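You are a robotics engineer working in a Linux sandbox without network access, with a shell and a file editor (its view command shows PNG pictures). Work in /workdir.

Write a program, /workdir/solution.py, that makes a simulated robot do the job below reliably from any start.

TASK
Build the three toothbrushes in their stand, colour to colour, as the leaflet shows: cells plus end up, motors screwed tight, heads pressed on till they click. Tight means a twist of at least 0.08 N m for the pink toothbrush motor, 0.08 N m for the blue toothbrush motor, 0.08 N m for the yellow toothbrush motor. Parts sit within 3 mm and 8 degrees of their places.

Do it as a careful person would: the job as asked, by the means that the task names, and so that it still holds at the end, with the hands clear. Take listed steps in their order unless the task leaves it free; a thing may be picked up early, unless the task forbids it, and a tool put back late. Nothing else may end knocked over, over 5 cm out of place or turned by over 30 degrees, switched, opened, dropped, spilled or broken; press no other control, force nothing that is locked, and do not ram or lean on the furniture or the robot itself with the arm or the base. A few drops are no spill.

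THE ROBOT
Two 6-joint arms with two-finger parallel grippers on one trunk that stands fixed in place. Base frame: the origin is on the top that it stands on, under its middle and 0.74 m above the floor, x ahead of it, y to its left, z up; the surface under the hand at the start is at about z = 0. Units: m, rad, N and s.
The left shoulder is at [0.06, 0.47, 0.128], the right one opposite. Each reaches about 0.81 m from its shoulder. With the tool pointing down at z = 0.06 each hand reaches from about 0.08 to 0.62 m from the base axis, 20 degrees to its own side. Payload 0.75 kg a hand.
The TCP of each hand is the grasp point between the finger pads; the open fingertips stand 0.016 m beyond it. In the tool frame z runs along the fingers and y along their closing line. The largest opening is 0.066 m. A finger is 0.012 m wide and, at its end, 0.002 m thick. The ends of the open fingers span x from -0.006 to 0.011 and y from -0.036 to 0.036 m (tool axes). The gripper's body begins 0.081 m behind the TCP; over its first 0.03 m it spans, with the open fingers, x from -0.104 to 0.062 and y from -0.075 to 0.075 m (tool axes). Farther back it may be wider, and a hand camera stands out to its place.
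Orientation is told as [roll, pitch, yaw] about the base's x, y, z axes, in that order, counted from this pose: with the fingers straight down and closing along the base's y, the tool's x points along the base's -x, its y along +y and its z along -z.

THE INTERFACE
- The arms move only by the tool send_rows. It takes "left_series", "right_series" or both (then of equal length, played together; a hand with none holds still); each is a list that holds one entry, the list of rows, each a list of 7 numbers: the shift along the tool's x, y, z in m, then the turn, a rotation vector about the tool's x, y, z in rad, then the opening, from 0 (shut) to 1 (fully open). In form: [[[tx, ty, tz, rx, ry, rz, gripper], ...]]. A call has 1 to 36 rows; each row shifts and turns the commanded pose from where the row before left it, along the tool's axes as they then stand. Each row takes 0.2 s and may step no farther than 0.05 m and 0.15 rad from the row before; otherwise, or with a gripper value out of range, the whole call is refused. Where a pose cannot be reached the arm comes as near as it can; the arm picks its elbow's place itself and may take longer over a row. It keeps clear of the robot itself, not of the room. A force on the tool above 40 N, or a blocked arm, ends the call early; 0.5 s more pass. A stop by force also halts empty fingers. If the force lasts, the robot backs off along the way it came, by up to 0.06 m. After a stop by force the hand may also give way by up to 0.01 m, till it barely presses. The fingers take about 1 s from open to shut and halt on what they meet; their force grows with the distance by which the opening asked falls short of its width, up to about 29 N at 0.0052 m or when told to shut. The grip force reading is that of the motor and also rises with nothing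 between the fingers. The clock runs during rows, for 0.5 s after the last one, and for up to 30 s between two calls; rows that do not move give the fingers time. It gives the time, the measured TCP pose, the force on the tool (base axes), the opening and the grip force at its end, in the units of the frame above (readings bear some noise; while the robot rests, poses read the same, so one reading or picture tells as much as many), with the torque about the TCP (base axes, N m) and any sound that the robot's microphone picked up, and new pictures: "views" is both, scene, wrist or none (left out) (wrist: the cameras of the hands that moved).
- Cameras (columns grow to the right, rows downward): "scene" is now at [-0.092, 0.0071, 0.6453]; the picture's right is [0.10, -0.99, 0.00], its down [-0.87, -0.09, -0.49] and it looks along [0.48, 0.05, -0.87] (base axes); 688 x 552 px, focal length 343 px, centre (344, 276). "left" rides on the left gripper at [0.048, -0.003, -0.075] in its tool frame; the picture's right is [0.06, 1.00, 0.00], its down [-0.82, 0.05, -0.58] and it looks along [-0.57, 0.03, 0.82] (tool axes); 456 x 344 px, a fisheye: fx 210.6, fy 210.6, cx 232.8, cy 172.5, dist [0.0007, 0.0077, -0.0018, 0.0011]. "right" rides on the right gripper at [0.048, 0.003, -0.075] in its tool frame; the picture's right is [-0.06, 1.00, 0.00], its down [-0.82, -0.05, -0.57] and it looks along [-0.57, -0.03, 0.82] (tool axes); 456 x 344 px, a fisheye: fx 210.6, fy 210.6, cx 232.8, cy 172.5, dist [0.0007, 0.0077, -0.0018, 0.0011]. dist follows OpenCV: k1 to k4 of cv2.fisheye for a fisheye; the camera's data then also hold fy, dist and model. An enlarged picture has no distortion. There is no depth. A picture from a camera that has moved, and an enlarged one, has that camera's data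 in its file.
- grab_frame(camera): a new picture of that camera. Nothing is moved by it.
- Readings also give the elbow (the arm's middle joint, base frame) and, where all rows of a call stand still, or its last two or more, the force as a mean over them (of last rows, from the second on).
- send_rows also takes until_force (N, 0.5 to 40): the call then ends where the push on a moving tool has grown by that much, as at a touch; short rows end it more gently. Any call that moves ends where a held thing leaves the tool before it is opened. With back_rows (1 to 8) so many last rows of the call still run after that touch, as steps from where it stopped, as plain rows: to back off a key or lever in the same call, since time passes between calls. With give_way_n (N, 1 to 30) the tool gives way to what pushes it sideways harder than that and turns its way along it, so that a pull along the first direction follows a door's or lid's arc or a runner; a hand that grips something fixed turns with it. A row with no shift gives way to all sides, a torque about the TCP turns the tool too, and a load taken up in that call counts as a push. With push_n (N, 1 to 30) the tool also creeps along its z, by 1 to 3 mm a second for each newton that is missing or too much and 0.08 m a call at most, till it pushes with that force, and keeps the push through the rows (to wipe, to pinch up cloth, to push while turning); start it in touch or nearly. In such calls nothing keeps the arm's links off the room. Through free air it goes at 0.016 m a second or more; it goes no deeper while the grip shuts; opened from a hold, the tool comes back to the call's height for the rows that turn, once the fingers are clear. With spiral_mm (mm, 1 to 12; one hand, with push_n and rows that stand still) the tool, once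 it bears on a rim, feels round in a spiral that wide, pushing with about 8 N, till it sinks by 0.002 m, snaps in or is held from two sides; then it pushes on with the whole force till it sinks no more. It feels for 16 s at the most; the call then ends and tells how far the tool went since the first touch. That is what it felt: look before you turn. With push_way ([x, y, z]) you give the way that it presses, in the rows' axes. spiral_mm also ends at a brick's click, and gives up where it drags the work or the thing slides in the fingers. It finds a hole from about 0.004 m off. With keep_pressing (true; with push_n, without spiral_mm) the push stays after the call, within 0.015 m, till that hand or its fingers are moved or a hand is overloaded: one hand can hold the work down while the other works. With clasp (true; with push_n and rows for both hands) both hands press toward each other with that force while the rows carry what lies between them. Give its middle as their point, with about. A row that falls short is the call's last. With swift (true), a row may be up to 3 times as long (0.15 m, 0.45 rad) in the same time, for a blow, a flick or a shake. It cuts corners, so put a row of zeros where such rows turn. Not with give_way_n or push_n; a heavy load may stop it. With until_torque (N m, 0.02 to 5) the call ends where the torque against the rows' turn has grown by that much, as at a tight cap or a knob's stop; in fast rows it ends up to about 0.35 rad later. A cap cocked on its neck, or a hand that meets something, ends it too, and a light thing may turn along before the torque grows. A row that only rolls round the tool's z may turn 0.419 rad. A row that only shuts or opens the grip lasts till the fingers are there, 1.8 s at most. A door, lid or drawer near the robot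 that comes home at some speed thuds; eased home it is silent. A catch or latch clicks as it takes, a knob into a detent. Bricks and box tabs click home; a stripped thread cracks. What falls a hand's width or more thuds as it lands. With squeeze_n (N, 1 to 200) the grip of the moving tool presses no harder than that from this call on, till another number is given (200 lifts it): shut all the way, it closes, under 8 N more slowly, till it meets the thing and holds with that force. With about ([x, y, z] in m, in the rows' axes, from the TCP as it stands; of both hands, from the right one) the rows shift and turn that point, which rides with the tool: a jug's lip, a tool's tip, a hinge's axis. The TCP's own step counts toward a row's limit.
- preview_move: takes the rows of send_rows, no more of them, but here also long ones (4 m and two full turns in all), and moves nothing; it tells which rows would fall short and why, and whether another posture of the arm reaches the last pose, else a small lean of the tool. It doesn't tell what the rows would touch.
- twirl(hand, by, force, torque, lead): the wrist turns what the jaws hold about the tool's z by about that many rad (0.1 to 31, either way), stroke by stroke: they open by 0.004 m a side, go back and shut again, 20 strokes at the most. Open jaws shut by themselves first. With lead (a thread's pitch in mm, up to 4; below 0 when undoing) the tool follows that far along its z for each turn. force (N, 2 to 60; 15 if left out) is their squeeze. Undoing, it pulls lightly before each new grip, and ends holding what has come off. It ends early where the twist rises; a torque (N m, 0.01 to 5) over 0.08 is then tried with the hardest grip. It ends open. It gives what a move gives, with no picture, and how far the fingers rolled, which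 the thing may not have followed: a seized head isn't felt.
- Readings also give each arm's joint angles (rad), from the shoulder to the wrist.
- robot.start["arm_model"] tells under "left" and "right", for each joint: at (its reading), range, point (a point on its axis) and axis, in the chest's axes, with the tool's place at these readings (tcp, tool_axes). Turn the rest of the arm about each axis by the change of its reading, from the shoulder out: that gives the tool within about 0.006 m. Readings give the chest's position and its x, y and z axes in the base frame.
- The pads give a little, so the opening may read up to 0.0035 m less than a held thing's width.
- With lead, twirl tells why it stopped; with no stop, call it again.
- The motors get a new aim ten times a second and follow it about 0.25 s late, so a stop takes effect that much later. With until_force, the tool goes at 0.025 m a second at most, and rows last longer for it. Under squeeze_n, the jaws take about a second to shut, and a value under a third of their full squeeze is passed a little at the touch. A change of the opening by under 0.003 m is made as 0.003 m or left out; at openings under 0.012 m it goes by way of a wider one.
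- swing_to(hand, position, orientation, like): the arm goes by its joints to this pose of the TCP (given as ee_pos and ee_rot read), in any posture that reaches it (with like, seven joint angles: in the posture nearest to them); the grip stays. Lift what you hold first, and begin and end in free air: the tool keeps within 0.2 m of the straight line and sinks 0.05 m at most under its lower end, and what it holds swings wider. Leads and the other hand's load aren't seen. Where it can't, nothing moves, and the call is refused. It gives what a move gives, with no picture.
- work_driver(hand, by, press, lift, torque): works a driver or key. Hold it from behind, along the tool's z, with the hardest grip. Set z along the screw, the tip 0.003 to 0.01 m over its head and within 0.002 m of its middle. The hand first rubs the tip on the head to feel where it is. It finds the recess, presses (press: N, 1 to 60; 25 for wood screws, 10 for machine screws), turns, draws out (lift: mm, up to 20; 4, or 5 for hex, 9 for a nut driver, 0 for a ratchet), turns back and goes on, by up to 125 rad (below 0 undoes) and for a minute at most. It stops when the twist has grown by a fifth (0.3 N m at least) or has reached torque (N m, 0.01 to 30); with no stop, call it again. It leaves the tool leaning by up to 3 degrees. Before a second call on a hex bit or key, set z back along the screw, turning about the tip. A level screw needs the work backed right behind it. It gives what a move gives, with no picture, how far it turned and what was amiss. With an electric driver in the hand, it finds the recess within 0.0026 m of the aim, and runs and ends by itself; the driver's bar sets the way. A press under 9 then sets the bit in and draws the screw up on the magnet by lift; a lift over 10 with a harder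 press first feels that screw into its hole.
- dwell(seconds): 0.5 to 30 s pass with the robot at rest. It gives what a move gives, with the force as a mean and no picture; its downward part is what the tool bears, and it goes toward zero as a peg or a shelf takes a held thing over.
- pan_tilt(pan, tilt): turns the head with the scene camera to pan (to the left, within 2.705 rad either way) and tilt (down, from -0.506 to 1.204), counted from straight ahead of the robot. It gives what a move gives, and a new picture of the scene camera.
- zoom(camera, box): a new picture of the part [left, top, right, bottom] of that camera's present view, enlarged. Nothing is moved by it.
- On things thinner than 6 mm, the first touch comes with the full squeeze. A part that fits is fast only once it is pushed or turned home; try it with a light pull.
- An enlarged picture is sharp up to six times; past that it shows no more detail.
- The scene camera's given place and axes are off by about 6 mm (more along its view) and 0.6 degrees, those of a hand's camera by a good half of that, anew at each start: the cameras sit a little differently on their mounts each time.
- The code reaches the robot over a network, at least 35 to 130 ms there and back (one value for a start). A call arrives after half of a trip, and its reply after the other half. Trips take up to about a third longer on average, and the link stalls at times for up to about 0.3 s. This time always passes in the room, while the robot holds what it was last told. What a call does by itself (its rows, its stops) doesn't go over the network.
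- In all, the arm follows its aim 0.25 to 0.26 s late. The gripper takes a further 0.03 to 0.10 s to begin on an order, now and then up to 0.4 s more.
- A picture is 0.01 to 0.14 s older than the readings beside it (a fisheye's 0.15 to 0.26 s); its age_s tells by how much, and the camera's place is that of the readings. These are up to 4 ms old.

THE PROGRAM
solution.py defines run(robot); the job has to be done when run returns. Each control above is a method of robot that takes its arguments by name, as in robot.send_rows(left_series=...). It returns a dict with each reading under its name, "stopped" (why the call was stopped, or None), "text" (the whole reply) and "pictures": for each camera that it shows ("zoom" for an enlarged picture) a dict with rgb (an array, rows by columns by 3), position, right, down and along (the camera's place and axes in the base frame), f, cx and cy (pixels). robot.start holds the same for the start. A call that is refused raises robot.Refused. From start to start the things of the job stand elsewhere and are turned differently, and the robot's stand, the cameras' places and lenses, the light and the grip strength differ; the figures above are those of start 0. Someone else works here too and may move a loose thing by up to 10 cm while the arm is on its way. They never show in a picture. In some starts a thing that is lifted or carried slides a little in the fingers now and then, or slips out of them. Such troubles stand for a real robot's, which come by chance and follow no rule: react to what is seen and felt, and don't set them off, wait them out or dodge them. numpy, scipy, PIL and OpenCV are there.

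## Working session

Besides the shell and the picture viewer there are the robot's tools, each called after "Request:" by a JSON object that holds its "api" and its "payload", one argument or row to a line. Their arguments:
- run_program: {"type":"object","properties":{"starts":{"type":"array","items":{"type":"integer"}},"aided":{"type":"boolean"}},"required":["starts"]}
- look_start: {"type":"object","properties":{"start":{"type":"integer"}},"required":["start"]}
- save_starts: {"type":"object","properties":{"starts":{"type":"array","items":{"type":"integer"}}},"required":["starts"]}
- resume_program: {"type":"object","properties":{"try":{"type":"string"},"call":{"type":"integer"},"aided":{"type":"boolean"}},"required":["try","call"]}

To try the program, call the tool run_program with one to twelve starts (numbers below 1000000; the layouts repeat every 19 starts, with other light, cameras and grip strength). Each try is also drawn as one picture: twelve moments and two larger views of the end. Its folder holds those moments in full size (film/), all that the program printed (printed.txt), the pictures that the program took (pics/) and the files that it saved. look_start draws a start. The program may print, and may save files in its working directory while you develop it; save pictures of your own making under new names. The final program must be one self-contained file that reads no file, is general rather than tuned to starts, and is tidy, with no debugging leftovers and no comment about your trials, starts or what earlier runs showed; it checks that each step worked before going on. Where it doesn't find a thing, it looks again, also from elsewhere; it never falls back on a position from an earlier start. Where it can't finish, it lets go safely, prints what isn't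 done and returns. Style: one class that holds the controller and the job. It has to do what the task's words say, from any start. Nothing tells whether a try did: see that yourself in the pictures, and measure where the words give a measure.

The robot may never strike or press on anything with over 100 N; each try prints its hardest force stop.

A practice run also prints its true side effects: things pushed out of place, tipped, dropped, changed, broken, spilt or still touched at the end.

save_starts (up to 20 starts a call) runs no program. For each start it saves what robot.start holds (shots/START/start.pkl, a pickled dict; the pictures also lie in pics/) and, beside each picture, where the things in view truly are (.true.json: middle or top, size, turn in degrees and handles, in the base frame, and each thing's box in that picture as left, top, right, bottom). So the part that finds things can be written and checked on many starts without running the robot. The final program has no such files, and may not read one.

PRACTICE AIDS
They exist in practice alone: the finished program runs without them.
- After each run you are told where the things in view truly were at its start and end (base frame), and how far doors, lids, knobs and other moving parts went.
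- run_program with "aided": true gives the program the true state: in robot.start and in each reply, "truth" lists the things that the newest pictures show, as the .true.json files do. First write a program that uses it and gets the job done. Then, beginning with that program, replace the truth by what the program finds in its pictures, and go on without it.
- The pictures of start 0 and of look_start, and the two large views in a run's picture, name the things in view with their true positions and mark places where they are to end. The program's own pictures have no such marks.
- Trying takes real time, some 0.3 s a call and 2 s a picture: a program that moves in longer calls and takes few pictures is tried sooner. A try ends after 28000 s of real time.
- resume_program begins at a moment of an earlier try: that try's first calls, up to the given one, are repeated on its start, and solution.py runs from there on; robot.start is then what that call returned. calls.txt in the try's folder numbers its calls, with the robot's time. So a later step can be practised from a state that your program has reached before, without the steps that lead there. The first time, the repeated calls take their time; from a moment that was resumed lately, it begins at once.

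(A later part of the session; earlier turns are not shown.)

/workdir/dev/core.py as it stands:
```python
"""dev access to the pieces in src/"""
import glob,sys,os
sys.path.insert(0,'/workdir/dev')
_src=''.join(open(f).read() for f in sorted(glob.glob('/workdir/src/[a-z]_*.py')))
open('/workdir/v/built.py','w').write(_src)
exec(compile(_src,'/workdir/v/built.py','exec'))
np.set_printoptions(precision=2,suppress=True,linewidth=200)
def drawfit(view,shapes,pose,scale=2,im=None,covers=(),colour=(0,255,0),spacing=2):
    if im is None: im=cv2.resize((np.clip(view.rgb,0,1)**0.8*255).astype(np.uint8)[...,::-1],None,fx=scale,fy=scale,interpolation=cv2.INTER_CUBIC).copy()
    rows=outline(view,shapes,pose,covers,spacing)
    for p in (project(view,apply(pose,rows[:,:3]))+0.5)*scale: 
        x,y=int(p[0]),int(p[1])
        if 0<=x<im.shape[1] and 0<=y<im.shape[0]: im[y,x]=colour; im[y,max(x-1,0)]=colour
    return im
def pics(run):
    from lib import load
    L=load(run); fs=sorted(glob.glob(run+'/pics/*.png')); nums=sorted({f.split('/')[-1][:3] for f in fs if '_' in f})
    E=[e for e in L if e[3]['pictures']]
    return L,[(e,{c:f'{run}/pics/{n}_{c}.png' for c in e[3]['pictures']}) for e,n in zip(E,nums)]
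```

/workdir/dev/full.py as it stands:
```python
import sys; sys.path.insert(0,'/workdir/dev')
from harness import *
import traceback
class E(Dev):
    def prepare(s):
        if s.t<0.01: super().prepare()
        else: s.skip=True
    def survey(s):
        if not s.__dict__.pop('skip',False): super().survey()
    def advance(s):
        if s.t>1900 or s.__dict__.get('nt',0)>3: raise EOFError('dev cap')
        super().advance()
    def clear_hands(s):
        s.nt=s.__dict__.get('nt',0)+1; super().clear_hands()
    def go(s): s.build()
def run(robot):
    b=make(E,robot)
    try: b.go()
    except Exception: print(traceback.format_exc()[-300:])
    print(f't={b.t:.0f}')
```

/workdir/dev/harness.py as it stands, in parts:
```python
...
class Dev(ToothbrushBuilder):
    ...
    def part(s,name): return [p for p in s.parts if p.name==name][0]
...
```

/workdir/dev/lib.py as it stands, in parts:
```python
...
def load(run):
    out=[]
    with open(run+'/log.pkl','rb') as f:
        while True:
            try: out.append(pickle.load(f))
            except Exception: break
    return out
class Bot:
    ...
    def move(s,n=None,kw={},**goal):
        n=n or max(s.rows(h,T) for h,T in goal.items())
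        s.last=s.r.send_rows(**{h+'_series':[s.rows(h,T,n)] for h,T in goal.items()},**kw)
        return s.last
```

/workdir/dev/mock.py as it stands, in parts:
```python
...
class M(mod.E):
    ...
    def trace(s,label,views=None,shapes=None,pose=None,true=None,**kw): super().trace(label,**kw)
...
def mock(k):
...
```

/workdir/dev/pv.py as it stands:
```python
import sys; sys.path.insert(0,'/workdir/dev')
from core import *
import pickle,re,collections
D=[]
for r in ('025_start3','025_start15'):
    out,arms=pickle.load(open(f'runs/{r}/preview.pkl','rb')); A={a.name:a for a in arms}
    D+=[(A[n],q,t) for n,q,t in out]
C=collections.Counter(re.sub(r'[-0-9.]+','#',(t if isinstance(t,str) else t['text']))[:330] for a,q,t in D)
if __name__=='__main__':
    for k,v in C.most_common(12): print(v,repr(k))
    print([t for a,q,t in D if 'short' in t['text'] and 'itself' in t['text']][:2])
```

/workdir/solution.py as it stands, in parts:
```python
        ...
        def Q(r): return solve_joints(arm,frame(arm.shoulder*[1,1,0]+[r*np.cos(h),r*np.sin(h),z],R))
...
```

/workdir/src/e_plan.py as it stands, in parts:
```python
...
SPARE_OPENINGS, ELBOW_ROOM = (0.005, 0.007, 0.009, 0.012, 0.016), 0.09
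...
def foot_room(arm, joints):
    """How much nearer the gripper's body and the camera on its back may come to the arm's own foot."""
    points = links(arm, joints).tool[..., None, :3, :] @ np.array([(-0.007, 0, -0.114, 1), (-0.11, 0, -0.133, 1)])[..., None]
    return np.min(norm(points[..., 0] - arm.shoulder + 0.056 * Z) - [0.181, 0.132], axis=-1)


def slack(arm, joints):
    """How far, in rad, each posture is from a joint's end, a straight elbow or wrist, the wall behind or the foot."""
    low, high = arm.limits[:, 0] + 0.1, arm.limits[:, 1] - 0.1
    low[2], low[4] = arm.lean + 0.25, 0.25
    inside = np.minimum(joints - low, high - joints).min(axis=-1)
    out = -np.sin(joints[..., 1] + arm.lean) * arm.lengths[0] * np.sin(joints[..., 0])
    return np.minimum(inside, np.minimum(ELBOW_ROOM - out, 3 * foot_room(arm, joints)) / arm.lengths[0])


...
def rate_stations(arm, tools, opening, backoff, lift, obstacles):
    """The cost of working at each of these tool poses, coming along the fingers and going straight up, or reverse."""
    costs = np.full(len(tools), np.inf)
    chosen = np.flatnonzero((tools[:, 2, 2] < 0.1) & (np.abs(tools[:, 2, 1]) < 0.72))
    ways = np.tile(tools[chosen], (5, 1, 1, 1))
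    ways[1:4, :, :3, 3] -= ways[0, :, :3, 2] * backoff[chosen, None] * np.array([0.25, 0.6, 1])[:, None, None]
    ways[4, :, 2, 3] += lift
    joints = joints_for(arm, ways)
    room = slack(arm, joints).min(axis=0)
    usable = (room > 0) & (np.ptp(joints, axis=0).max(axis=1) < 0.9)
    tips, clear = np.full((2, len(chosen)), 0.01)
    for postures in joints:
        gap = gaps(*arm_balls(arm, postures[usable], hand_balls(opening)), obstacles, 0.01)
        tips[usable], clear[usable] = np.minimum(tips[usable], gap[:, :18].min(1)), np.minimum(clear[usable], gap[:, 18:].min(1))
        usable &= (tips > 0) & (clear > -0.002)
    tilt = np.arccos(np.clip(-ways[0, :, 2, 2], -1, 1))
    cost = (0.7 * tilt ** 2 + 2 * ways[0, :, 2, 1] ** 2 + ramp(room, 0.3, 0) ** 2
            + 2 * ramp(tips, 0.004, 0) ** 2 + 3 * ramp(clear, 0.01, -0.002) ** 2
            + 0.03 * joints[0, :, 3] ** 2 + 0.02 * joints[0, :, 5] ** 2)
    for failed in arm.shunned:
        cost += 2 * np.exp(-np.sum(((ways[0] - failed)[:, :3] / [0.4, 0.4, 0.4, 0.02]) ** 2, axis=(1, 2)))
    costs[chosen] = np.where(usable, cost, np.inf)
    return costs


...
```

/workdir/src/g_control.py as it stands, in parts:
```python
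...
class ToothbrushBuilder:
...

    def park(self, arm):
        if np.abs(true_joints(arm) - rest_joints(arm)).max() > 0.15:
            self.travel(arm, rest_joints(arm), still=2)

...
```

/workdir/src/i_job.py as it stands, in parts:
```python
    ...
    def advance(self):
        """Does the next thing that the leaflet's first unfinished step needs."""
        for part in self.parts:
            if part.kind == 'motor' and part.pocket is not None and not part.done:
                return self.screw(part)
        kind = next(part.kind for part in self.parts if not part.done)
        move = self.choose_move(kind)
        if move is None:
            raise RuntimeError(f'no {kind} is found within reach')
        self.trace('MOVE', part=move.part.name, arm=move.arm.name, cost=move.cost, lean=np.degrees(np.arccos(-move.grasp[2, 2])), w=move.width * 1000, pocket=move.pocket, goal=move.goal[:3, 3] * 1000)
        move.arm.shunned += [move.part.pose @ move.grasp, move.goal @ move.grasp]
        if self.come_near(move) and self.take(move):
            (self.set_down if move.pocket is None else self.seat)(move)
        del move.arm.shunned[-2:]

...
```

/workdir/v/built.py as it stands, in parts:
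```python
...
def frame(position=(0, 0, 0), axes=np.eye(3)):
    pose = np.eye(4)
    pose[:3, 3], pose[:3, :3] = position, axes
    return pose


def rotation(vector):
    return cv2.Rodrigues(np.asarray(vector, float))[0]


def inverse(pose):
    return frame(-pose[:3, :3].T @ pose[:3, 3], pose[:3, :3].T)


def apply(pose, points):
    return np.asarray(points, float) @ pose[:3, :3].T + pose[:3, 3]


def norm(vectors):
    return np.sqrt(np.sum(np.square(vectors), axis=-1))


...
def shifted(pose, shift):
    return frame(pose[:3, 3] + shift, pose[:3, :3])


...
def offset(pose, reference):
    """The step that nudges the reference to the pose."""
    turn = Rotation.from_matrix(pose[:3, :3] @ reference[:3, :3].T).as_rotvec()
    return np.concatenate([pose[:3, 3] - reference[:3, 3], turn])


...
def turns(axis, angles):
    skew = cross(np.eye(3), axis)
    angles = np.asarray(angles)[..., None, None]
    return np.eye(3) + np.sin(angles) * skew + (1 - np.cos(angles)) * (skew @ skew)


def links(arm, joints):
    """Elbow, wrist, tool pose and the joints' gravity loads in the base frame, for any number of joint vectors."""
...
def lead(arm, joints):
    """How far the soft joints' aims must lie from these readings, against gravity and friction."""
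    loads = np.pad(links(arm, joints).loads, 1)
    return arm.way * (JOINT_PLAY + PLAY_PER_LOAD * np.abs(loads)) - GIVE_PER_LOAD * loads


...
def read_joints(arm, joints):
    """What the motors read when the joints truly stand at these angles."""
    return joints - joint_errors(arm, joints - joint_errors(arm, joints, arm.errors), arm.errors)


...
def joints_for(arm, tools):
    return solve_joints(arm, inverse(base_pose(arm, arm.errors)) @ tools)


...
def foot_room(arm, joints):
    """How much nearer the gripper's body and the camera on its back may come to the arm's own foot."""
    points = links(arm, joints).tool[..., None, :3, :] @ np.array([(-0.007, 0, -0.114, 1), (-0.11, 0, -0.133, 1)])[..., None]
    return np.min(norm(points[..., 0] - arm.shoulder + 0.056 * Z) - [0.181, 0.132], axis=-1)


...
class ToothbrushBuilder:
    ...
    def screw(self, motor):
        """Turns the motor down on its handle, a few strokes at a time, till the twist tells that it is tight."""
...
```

```bash
cd /workdir; export OMP_NUM_THREADS=1; cp dev/full.py solution.py; cat > dev/pv7.py <<'E'
import sys; sys.path.insert(0,'/workdir/dev')
from core import *
import pickle,re,collections
from scipy.optimize import least_squares
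B=[]
for r in ('026_start11','026_start14'):
    out,arms=pickle.load(open(f'runs/{r}/preview.pkl','rb')); A={a.name:a for a in arms}
    B+=[(A[n],q,T) for n,q,T in out]
print(collections.Counter(re.sub(r'[-0-9.]+','#',t)[22:90] for a,q,T in B for _,w,t in T if w).most_common(5))
ok=np.array([0<sum(w for _,w,t in T)<6 for a,q,T in B]); print(len(B),ok.sum(),sum(all(w for _,w,t in T) for a,q,T in B))
fr=np.array([foot_room(a,q) for a,q,T in B]); print(np.percentile(fr*1000,[0,5,25,50,75,95,100]).round(1))
def loc(a,q):
    L=links(a,q); w=turns(-a.side*Z,q[0]); return frame((L.tool[:3,3]-a.shoulder)@w,w.T@L.tool[:3,:3])
T=np.array([loc(a,q) for a,q,_ in B]); Q=np.array([q for a,q,_ in B])
if __name__=='__main__':
  for i in np.argsort(np.abs(Q[:,5]))[::9]: print(ok[i],round(fr[i]*1000),Q[i].round(2),apply(T[i],(0,0,-.114)).round(3))
E
python3 dev/pv7.py
```

```text
[("hort: row # (row #: the arm would meet the robot's body; short by # ", 486), ("short: row # (row #: the arm would meet the robot's body; short by #", 481)]
340 313 9
[-31.3 -29.7 -12.3  -0.9   9.3  22.1  29.5]
True -16 [ 0.24 -0.49  2.72  0.05  1.04  0.  ] [0.14 0.   0.02]
True 1 [ 0.95 -0.36  2.84 -1.26  0.57 -0.06] [ 0.17 -0.04 -0.  ]
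True -8 [ 1.99 -0.59  2.84 -0.22  0.51  0.16] [ 0.15 -0.01  0.02]
True 7 [ 1.45  0.28  2.65 -1.07  1.28  0.26] [ 0.17 -0.07 -0.05]
True -1 [ 1.51 -0.47  2.73  0.38  0.82  0.33] [ 0.16 -0.02  0.02]
True -16 [ 0.88 -0.44  2.76 -0.01  0.83 -0.39] [ 0.15 -0.    0.01]
True -17 [ 1.79 -0.48  2.77 -0.01  0.81  0.46] [ 0.14 -0.    0.01]
True -2 [ 2.19  0.18  2.73 -1.16  1.16  0.56] [ 0.16  0.07 -0.05]
True -2 [ 0.59 -0.37  2.68  0.11  0.94 -0.6 ] [0.16 0.01 0.01]
True -19 [ 1.87  0.04  2.88 -1.48  1.07  0.68] [ 0.14 -0.07 -0.04]
True -7 [-0.01  0.04  2.73  1.1   1.08  0.78] [ 0.16 -0.07 -0.03]
True 11 [ 0.64 -0.31  2.67  0.07  0.77  0.87] [0.18 0.   0.01]
True 19 [ 1.61  0.23  2.46 -0.53  1.46 -0.92] [ 0.2   0.04 -0.03]
False 29 [ 0.26 -0.1   2.49  0.19  1.18  1.01] [0.2  0.01 0.01]
True 5 [ 1.96  0.17  2.58 -0.59  1.24  1.1 ] [ 0.17  0.04 -0.04]
True 17 [ 1.77 -0.12  2.53 -0.37  1.22 -1.19] [0.19 0.03 0.01]
True 7 [ 1.52 -0.21  2.61 -0.07  0.97 -1.27] [ 0.18 -0.01  0.  ]
True -5 [ 1.31 -0.17  2.7  -0.65  1.06  1.34] [ 0.16  0.04 -0.01]
True 10 [ 1.13 -0.42  2.64  0.03  0.94 -1.38] [ 0.17 -0.    0.03]
True -5 [-0.06 -0.13  2.69  0.98  0.76  1.46] [ 0.19  0.05 -0.02]
True -18 [ 1.97 -0.46  2.81 -0.55  0.75  1.52] [0.14 0.03 0.01]
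True 13 [ 1.65 -0.23  2.6   0.11  0.97 -1.7 ] [0.18 0.01 0.01]
True 18 [ 0.6  -0.19  2.57  0.01  0.99 -1.79] [0.19 0.   0.01]
True -2 [ 1.62 -0.38  2.71 -0.05  0.74 -1.89] [0.17 0.   0.01]
True -7 [0.22 0.38 2.5  0.51 1.48 1.96] [ 0.17 -0.04 -0.06]
True 2 [ 1.69 -0.31  2.68  0.03  0.77  2.05] [ 0.18 -0.    0.  ]
True 20 [ 1.94 -0.08  2.53 -0.12  1.04  2.13] [ 0.2  -0.01 -0.01]
True 19 [ 1.1  -0.21  2.53  0.06  1.14 -2.21] [0.19 0.   0.02]
False -30 [ 0.6  -0.15  2.66  0.9   0.86  2.25] [ 0.19 -0.05 -0.01]
True 15 [ 1.35 -0.01  2.5   0.07  1.21  2.29] [ 0.19 -0.01 -0.01]
True -1 [ 1.83 -0.44  2.7  -0.01  0.78  2.37] [0.17 0.   0.02]
True -9 [0.84 0.14 2.92 2.03 0.99 2.4 ] [ 0.16  0.06 -0.05]
True -12 [ 1.61 -0.54  2.7   0.    0.98 -2.44] [0.15 0.   0.04]
True -29 [ 0.72 -0.44  2.76  0.2   0.87  2.49] [0.14 0.01 0.01]
True 2 [ 1.86 -0.48  2.68 -0.17  0.86  2.56] [ 0.17 -0.01  0.03]
False -30 [ 2.05 -0.4   2.68 -0.4   0.81 -2.66] [ 0.17 -0.02  0.02]
True -18 [ 1.81 -0.55  2.71  0.04  0.99 -2.74] [0.14 0.   0.04]
True 5 [ 0.37 -0.24  2.76  1.04  0.75 -2.89] [ 0.17 -0.05 -0.01]
```

```bash
cd /workdir; export OMP_NUM_THREADS=1; cat > dev/pv8.py <<'E'
from pv7 import *
from pv import D
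from scipy.optimize import minimize
yD=np.array(['short' in t['text'] for a,q,t in D]); TD=np.array([loc(a,q) for a,q,t in D])
allbad=np.array([all(w for _,w,t in TT) for a,q,TT in B])
def gap(p,K,T):
    c=p[:4*K].reshape(K,4); pts=np.vstack([c[:,:3],c[:,:3]*[1,-1,1]]); r=np.tile(c[:,3],2)
    P=np.einsum('nij,kj->nki',T[:,:3,:3],pts)+T[:,None,:3,3]
    d=np.sqrt((P[...,0]-p[-2])**2+P[...,1]**2+np.maximum(P[...,2]-p[-1],0)**2)-r
    return d.min(1)
def res(p,K):
    g=gap(p,K,T); g=np.where(ok,g,np.where(allbad,np.maximum(g,0),np.minimum(g,0)))
    h=gap(p,K,TD); h=np.where(yD,np.maximum(h,0),np.minimum(h,0))
    return np.concatenate([g,h])*1000
rng=np.random.default_rng(0)
base=[[0,.06,-.096,.12],[-.09,.01,-.1,.11],[0,0,-.15,.13],[.05,0,-.08,.11],[0,0.03,-.03,.1]]
for K in (2,3,4,5):
    best=None
    for it in range(8):
        p=np.concatenate([np.ravel(base[:K])+rng.normal(0,.012,4*K)*(it>0),[0,rng.normal(0,.03)]])
        r=least_squares(res,p,args=(K,),loss='soft_l1',x_scale=0.01,max_nfev=60)
        if best is None or r.cost<best.cost: best=r
    e=res(best.x,K); print(K,round(best.cost),np.round(best.x,3).tolist(),np.percentile(e[:len(T)],[0,2,10,50,90,98,100]).round(1),np.sort(e[len(T):])[[0,1,-3,-2,-1]].round(1))
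    arm=[a for a,q,t in D if a.name=='right'][0]
    print('   ',gap(best.x,K,np.array([loc(arm,np.array(q)) for q in ([0.82,-0.44,2.79,0.23,0.64,2.22],[0.85,-0.42,2.77,0.22,0.64,-0.88],[0.76,-0.4,2.76,0.28,0.69,1.85],[0.61,-0.49,2.88,0.63,0.59,-1.46],[1.82,-0.45,2.74,-1.1,0.84,-1.64])]))*1000)
E
python3 dev/pv8.py | tail -8
```

```text
2 2146 [-0.002, 0.037, -0.071, 0.161, -0.033, -0.0, -0.142, 0.179, -0.008, -0.085] [-42.7 -16.5 -10.1  -0.   10.1  22.3  30.1] [-25.2 -10.   27.7  29.3  32.2]
    [ -7.69   3.63 -11.32 -13.91  16.95]
3 1762 [-0.001, 0.039, -0.057, 0.148, -0.13, -0.038, -0.134, 0.093, -0.005, 0.011, -0.117, 0.173, -0.004, -0.075] [-24.4 -16.6  -9.3   0.    8.   14.8  30.2] [-14.9 -12.3  16.4  19.5  22.7]
    [ -7.07   7.7   -5.75 -15.44 -10.32]
4 1672 [-0.001, 0.038, -0.054, 0.141, -0.131, 0.038, -0.136, 0.086, -0.008, 0.037, -0.116, 0.148, 0.079, 0.007, -0.099, 0.091, 0.002, -0.071] [-26.3 -15.   -9.    0.    7.6  13.3  38.3] [-19.1  -7.1  23.1  24.2  25.3]
    [ -3.45  10.5   -5.01  -7.63 -10.45]
5 1541 [-0.001, 0.039, -0.086, 0.133, -0.093, 0.027, -0.132, 0.103, -0.007, 0.0, -0.178, 0.133, 0.07, 0.003, -0.099, 0.086, -0.001, 0.037, -0.048, 0.124, 0.018, -0.071] [-32.1 -13.4  -8.2   0.    7.   10.3  25.1] [-16.4 -15.   21.9  22.8  23.5]
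    [-11.43   4.02  -8.98 -14.46  -0.11]
```

```bash
cd /workdir; export OMP_NUM_THREADS=1; cat > dev/pv9.py <<'E'
from pv7 import *
from pv import D
yD=np.array(['short' in t['text'] for a,q,t in D])
allbad=np.array([all(w for _,w,t in TT) for a,q,TT in B])
def W(L):
    # base frame, mirrored so both arms look alike
    out=[]
    for a,q,_ in L:
        t=shifted(links(a,q).tool,-a.shoulder); M=np.diag([1,-a.side,1,1.]); out.append(M@t@M)
    return np.array(out)
TW,TD=W(B),W(D); q0=np.array([q[0] for a,q,_ in B])
def gap(p,K,J,T):
    c=p[:4*K].reshape(K,4); pts=np.vstack([c[:,:3],c[:,:3]*[1,-1,1]]); r=np.tile(c[:,3],2)
    P=np.einsum('nij,kj->nki',T[:,:3,:3],pts)+T[:,None,:3,3]
    hx,hy,top=p[4*K:4*K+3]
    d=np.sqrt(np.maximum(np.abs(P[...,0]-p[-1])-hx,0)**2+np.maximum(np.abs(P[...,1]-p[-2])-hy,0)**2+np.maximum(P[...,2]-top,0)**2)-r
    return d.min(1)
def res(p,K):
    g=gap(p,K,0,TW); g=np.where(ok,g,np.where(allbad,np.maximum(g,0),np.minimum(g,0)))
    h=gap(p,K,0,TD); h=np.where(yD,np.maximum(h,0),np.minimum(h,0))
    return np.concatenate([g,h])*1000
rng=np.random.default_rng(0)
base=[[0,.06,-.096,.07],[-.09,.01,-.1,.06],[0,0,-.15,.08],[.05,0,-.08,.06],[0,0.03,-.03,.05]]
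for K in (2,3,4,5):
    best=None
    for it in range(8):
        p=np.concatenate([np.ravel(base[:K])+rng.normal(0,.012,4*K)*(it>0),[.05,.05,rng.normal(0,.03),0,0]])
        r=least_squares(res,p,args=(K,),loss='soft_l1',x_scale=0.01,max_nfev=60)
        if best is None or r.cost<best.cost: best=r
    e=res(best.x,K); print(K,round(best.cost),np.round(best.x,3).tolist(),np.percentile(e[:len(T)],[0,2,10,50,90,98,100]).round(1),np.sort(e[len(T):])[[0,1,-3,-2,-1]].round(1))
e=e[:len(T)]
for j in range(6):
    o=np.argsort(Q[:,j]); print(j,[(round(float(Q[c,j].mean()),2),round(float(e[c].mean()),1)) for c in np.array_split(o,9)])
E
python3 dev/pv9.py | tail -10
```

```text
2 1944 [-0.002, 0.036, -0.079, 0.187, -0.119, 0.036, -0.139, 0.128, 0.005, -0.066, -0.084, 0.032, -0.014] [-24.6 -13.7  -9.1   0.   10.7  22.7  67.5] [-11.5 -10.3  16.9  18.9  49.2]
3 1586 [-0.001, 0.039, -0.053, 0.125, -0.13, -0.036, -0.136, 0.071, -0.003, 0.023, -0.111, 0.143, 0.026, 0.009, -0.063, 0.003, -0.011] [-20.7 -16.1  -7.5   0.    7.4  14.8  38. ] [-14.5 -10.8  21.3  25.4  27.5]
4 1425 [-0.001, 0.036, -0.088, 0.13, -0.119, 0.031, -0.135, 0.077, -0.011, 0.0, -0.189, 0.12, 0.001, 0.038, -0.041, 0.117, 0.042, 0.032, -0.062, -0.019, -0.023] [-22.2 -12.   -7.3   0.    7.9  16.   26.3] [-11.2  -9.6  10.6  14.5  27. ]
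5 1237 [-0.003, 0.041, -0.084, 0.122, -0.117, 0.032, -0.13, 0.074, -0.015, 0.0, -0.187, 0.117, 0.096, -0.005, -0.091, 0.057, 0.001, 0.039, -0.038, 0.11, 0.042, 0.035, -0.067, -0.016, -0.018] [-20.1 -11.4  -6.1   0.    6.7  11.1  14.7] [-9.3 -8.6 14.6 24.2 33.1]
0 [(0.16, 0.1), (0.55, 0.1), (0.78, -0.9), (0.98, -1.0), (1.17, -0.6), (1.37, -1.3), (1.57, 1.9), (1.78, 1.3), (2.18, 0.5)]
1 [(-0.53, -2.1), (-0.45, -1.5), (-0.4, 0.4), (-0.35, 1.3), (-0.3, 0.1), (-0.24, 2.6), (-0.14, 0.0), (0.02, 0.9), (0.23, -1.6)]
2 [(2.49, 0.0), (2.58, 1.8), (2.63, 0.6), (2.66, 0.9), (2.69, -0.2), (2.71, 0.7), (2.74, -0.3), (2.78, -2.3), (2.88, -1.4)]
3 [(-1.21, -0.2), (-0.49, -0.7), (-0.22, 0.3), (-0.06, 0.5), (-0.0, 0.2), (0.05, 0.7), (0.19, 0.4), (0.42, -0.1), (1.26, -1.0)]
4 [(0.58, 0.2), (0.76, -0.2), (0.83, 0.3), (0.88, -1.0), (0.94, 1.5), (0.99, -1.0), (1.08, 0.5), (1.19, 0.7), (1.35, -0.8)]
5 [(-2.59, 0.0), (-2.06, -0.6), (-1.31, 1.1), (-0.66, -0.0), (-0.05, -0.8), (0.63, 0.2), (1.31, -0.7), (2.04, 0.7), (2.55, 0.2)]
```

```bash
cd /workdir; export OMP_NUM_THREADS=1; python3 - <<'E'
def sub(f,a,b):
    s=open(f).read(); assert s.count(a)==1,(f,a,s.count(a)); open(f,'w').write(s.replace(a,b))
e='src/e_plan.py'
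sub(e,'[0.181, 0.132]','[0.20, 0.15]')
sub(e,'"""How much nearer the gripper\'s body and the camera on its back may come to the arm\'s own foot."""','"""How much nearer to the arm\'s own foot the gripper\'s body and the camera on its back may surely come."""')
sub(e,'def slack(arm, joints):','def slack(arm, joints, leeway=0.0):')
sub(e,"    return np.minimum(inside, np.minimum(ELBOW_ROOM - out, 3 * foot_room(arm, joints)) / arm.lengths[0])","    return np.minimum(inside, np.minimum(ELBOW_ROOM - out, 2 * (foot_room(arm, joints) + leeway)) / arm.lengths[0])")
sub(e,"room = slack(arm, joints).min(axis=0)","room = slack(arm, joints, 0.042).min(axis=0)")
sub('src/g_control.py','''    def park(self, arm):''','''    def may_reach(self, arm, tool):
        """Whether the robot lets the hand go to this pose; it is asked where the pose lies near the arm's own foot."""
        joints = read_joints(arm, joints_for(arm, tool))
        if foot_room(arm, joints) > 0.015:
            return True
        tools = links(arm, np.linspace(arm.aim, joints + lead(arm, joints), 7)).tool
        rows = [[*offset(inverse(a) @ b, np.eye(4)).tolist(), arm.grip] for a, b in zip(tools, tools[1:])]
        text = self.robot.preview_move(**{arm.name + '_series': [rows]})['text']
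        self.trace('PREVIEW', room=foot_room(arm, joints) * 1000, text=text[:90])
        return 'short' not in text

    def park(self, arm):''')
sub('src/i_job.py','''        move.arm.shunned += [move.part.pose @ move.grasp, move.goal @ move.grasp]
''','''        stations = [move.part.pose @ move.grasp, move.goal @ move.grasp]
        barred = [tool for tool in stations if not self.may_reach(move.arm, tool)]
        move.arm.shunned += barred or stations
        if barred:
            return
''')
sub('src/i_job.py','''                return self.screw(part)
''','''                self.screw(part)
                return
''')
E
grep -n "def __getattr__\|def twirl\|def dwell" dev/mock.py; sed -n 1,12p dev/mock.py
```

```text
27:    def dwell(s,seconds): return s.reply()
28:    def twirl(s,**kw): s.t+=50; s.tw+=1; return s.reply(**{'fingers rolled':9,'stopped':None if s.tw%3 else 'the twist'})
"""logic test without the simulator: perfect arms, fits that return their start"""
import sys; sys.path.insert(0,'/workdir/dev')
import core,harness,io,importlib
from harness import *
from q2 import survey_run
class Mock:
    mock=True
    class Refused(Exception): pass
    def __init__(s,k):
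        s.R=Replay(survey_run(k)); s.start=s.R.start; s.T={h:tool_reading(s.start,h) for h in('left','right')}; s.op={'left':.066,'right':.066}; s.t=1; s._n=0; s.b=None; s.pics=0; s.tw=0
    def reply(s,**x):
        r=dict(dict(t=s.t,stopped=None,text='',pictures={}),**x); s._n+=1
```

```bash
cd /workdir; export OMP_NUM_THREADS=1; python3 - <<'E'
s=open('dev/mock.py').read()
s=s.replace("    def dwell(s,seconds)","""    def preview_move(s,**kw):
        (k,(rows,)),=kw.items(); h=k.split('_')[0]; T=s.T[h]
        for r in rows: T=T@frame(r[:3],rotation(r[3:6]))
        sh=np.array([0.06,0.47 if h=='left' else -0.47,0.128-0.075])
        g=min(norm(apply(T,p)-sh)-r for p,r in (((0,.039,-.057),.148),((0,-.039,-.057),.148),((-.13,.038,-.134),.093),((-.13,-.038,-.134),.093),((-.005,0,-.117),.173)))
        return dict(text='short' if g<0 else 'fine')
    def dwell(s,seconds)""")
open('dev/mock.py','w').write(s)
E
(python3 dev/mock.py full 11 13 14 &  python3 dev/mock.py full 3 12 18; wait) 2>&1 | grep -v "^All"; grep -h -E "MOVE.*ring|PREV" v/mock_11.txt v/mock_14.txt| cut -c1-140 | tail -28; grep -c PREV v/mock_{3,12,13,18}.txt
```

```text
11 t=967 calls=364 pics=130 cpu=54 done=15 moves=18 worst=[3.02 3.12 3.85 7.81]
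3 t=995 calls=373 pics=130 cpu=55 done=15 moves=17 worst=[1.86 2.01 3.53 6.13]
13 t=962 calls=356 pics=124 cpu=43 done=15 moves=16 worst=[1.99 2.02 2.23 6.53]
12 t=1003 calls=381 pics=136 cpu=60 done=15 moves=18 worst=[1.81 3.12 3.2  4.63]
14 t=919 calls=335 pics=118 cpu=36 done=15 moves=15 worst=[1.29 1.65 1.8  2.02]
18 t=967 calls=364 pics=130 cpu=48 done=15 moves=17 worst=[1.36 1.66 3.15 3.31]
 110.4 #72 PREVIEW room=-8.34 text=fine
 814.4 #261 MOVE part=pink ring arm=right cost=0.728 lean=8.54e-07 w=18 pocket=0 goal=[  0.  62. 149.]
 839.4 #278 MOVE part=blue ring arm=right cost=0.984 lean=8.54e-07 w=18 pocket=1 goal=[  0.   0. 149.]
 866.6 #295 MOVE part=yellow ring arm=right cost=3 lean=12 w=18 pocket=2 goal=[  0. -62. 149.]
 866.6 #295 PREVIEW room=-40.1 text=short
 866.6 #296 MOVE part=yellow ring arm=right cost=3.85 lean=12 w=18 pocket=2 goal=[  0. -62. 149.]
 866.6 #296 PREVIEW room=-20.4 text=fine
 759.8 #230 MOVE part=pink ring arm=left cost=0.543 lean=0 w=18 pocket=0 goal=[  0.  62. 149.]
 794.0 #249 MOVE part=yellow ring arm=right cost=0.852 lean=0 w=18 pocket=2 goal=[  0. -62. 149.]
 818.8 #267 MOVE part=blue ring arm=right cost=2.02 lean=0 w=18 pocket=1 goal=[  0.   0. 149.]
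 818.8 #267 PREVIEW room=1.67 text=fine
v/mock_3.txt:0
v/mock_12.txt:3
v/mock_13.txt:1
v/mock_18.txt:1
```

```bash
cd /workdir; ls; wc -l src/*.py; cat solution.py
```

```text
dev
mont.py
pics
runs
shots
solution.py
src
start0
v
   171 src/a_geometry.py
   125 src/b_things.py
   169 src/c_vision.py
   153 src/d_arm.py
   381 src/e_plan.py
   172 src/f_search.py
   362 src/g_control.py
   245 src/h_handling.py
   121 src/i_job.py
  1899 total
import sys; sys.path.insert(0,'/workdir/dev')
from harness import *
import traceback
class E(Dev):
    def prepare(s):
        if s.t<0.01: super().prepare()
        else: s.skip=True
    def survey(s):
        if not s.__dict__.pop('skip',False): super().survey()
    def advance(s):
        if s.t>1900 or s.__dict__.get('nt',0)>3: raise EOFError('dev cap')
        super().advance()
    def clear_hands(s):
        s.nt=s.__dict__.get('nt',0)+1; super().clear_hands()
    def go(s): s.build()
def run(robot):
    b=make(E,robot)
    try: b.go()
    except Exception: print(traceback.format_exc()[-300:])
    print(f't={b.t:.0f}')
```

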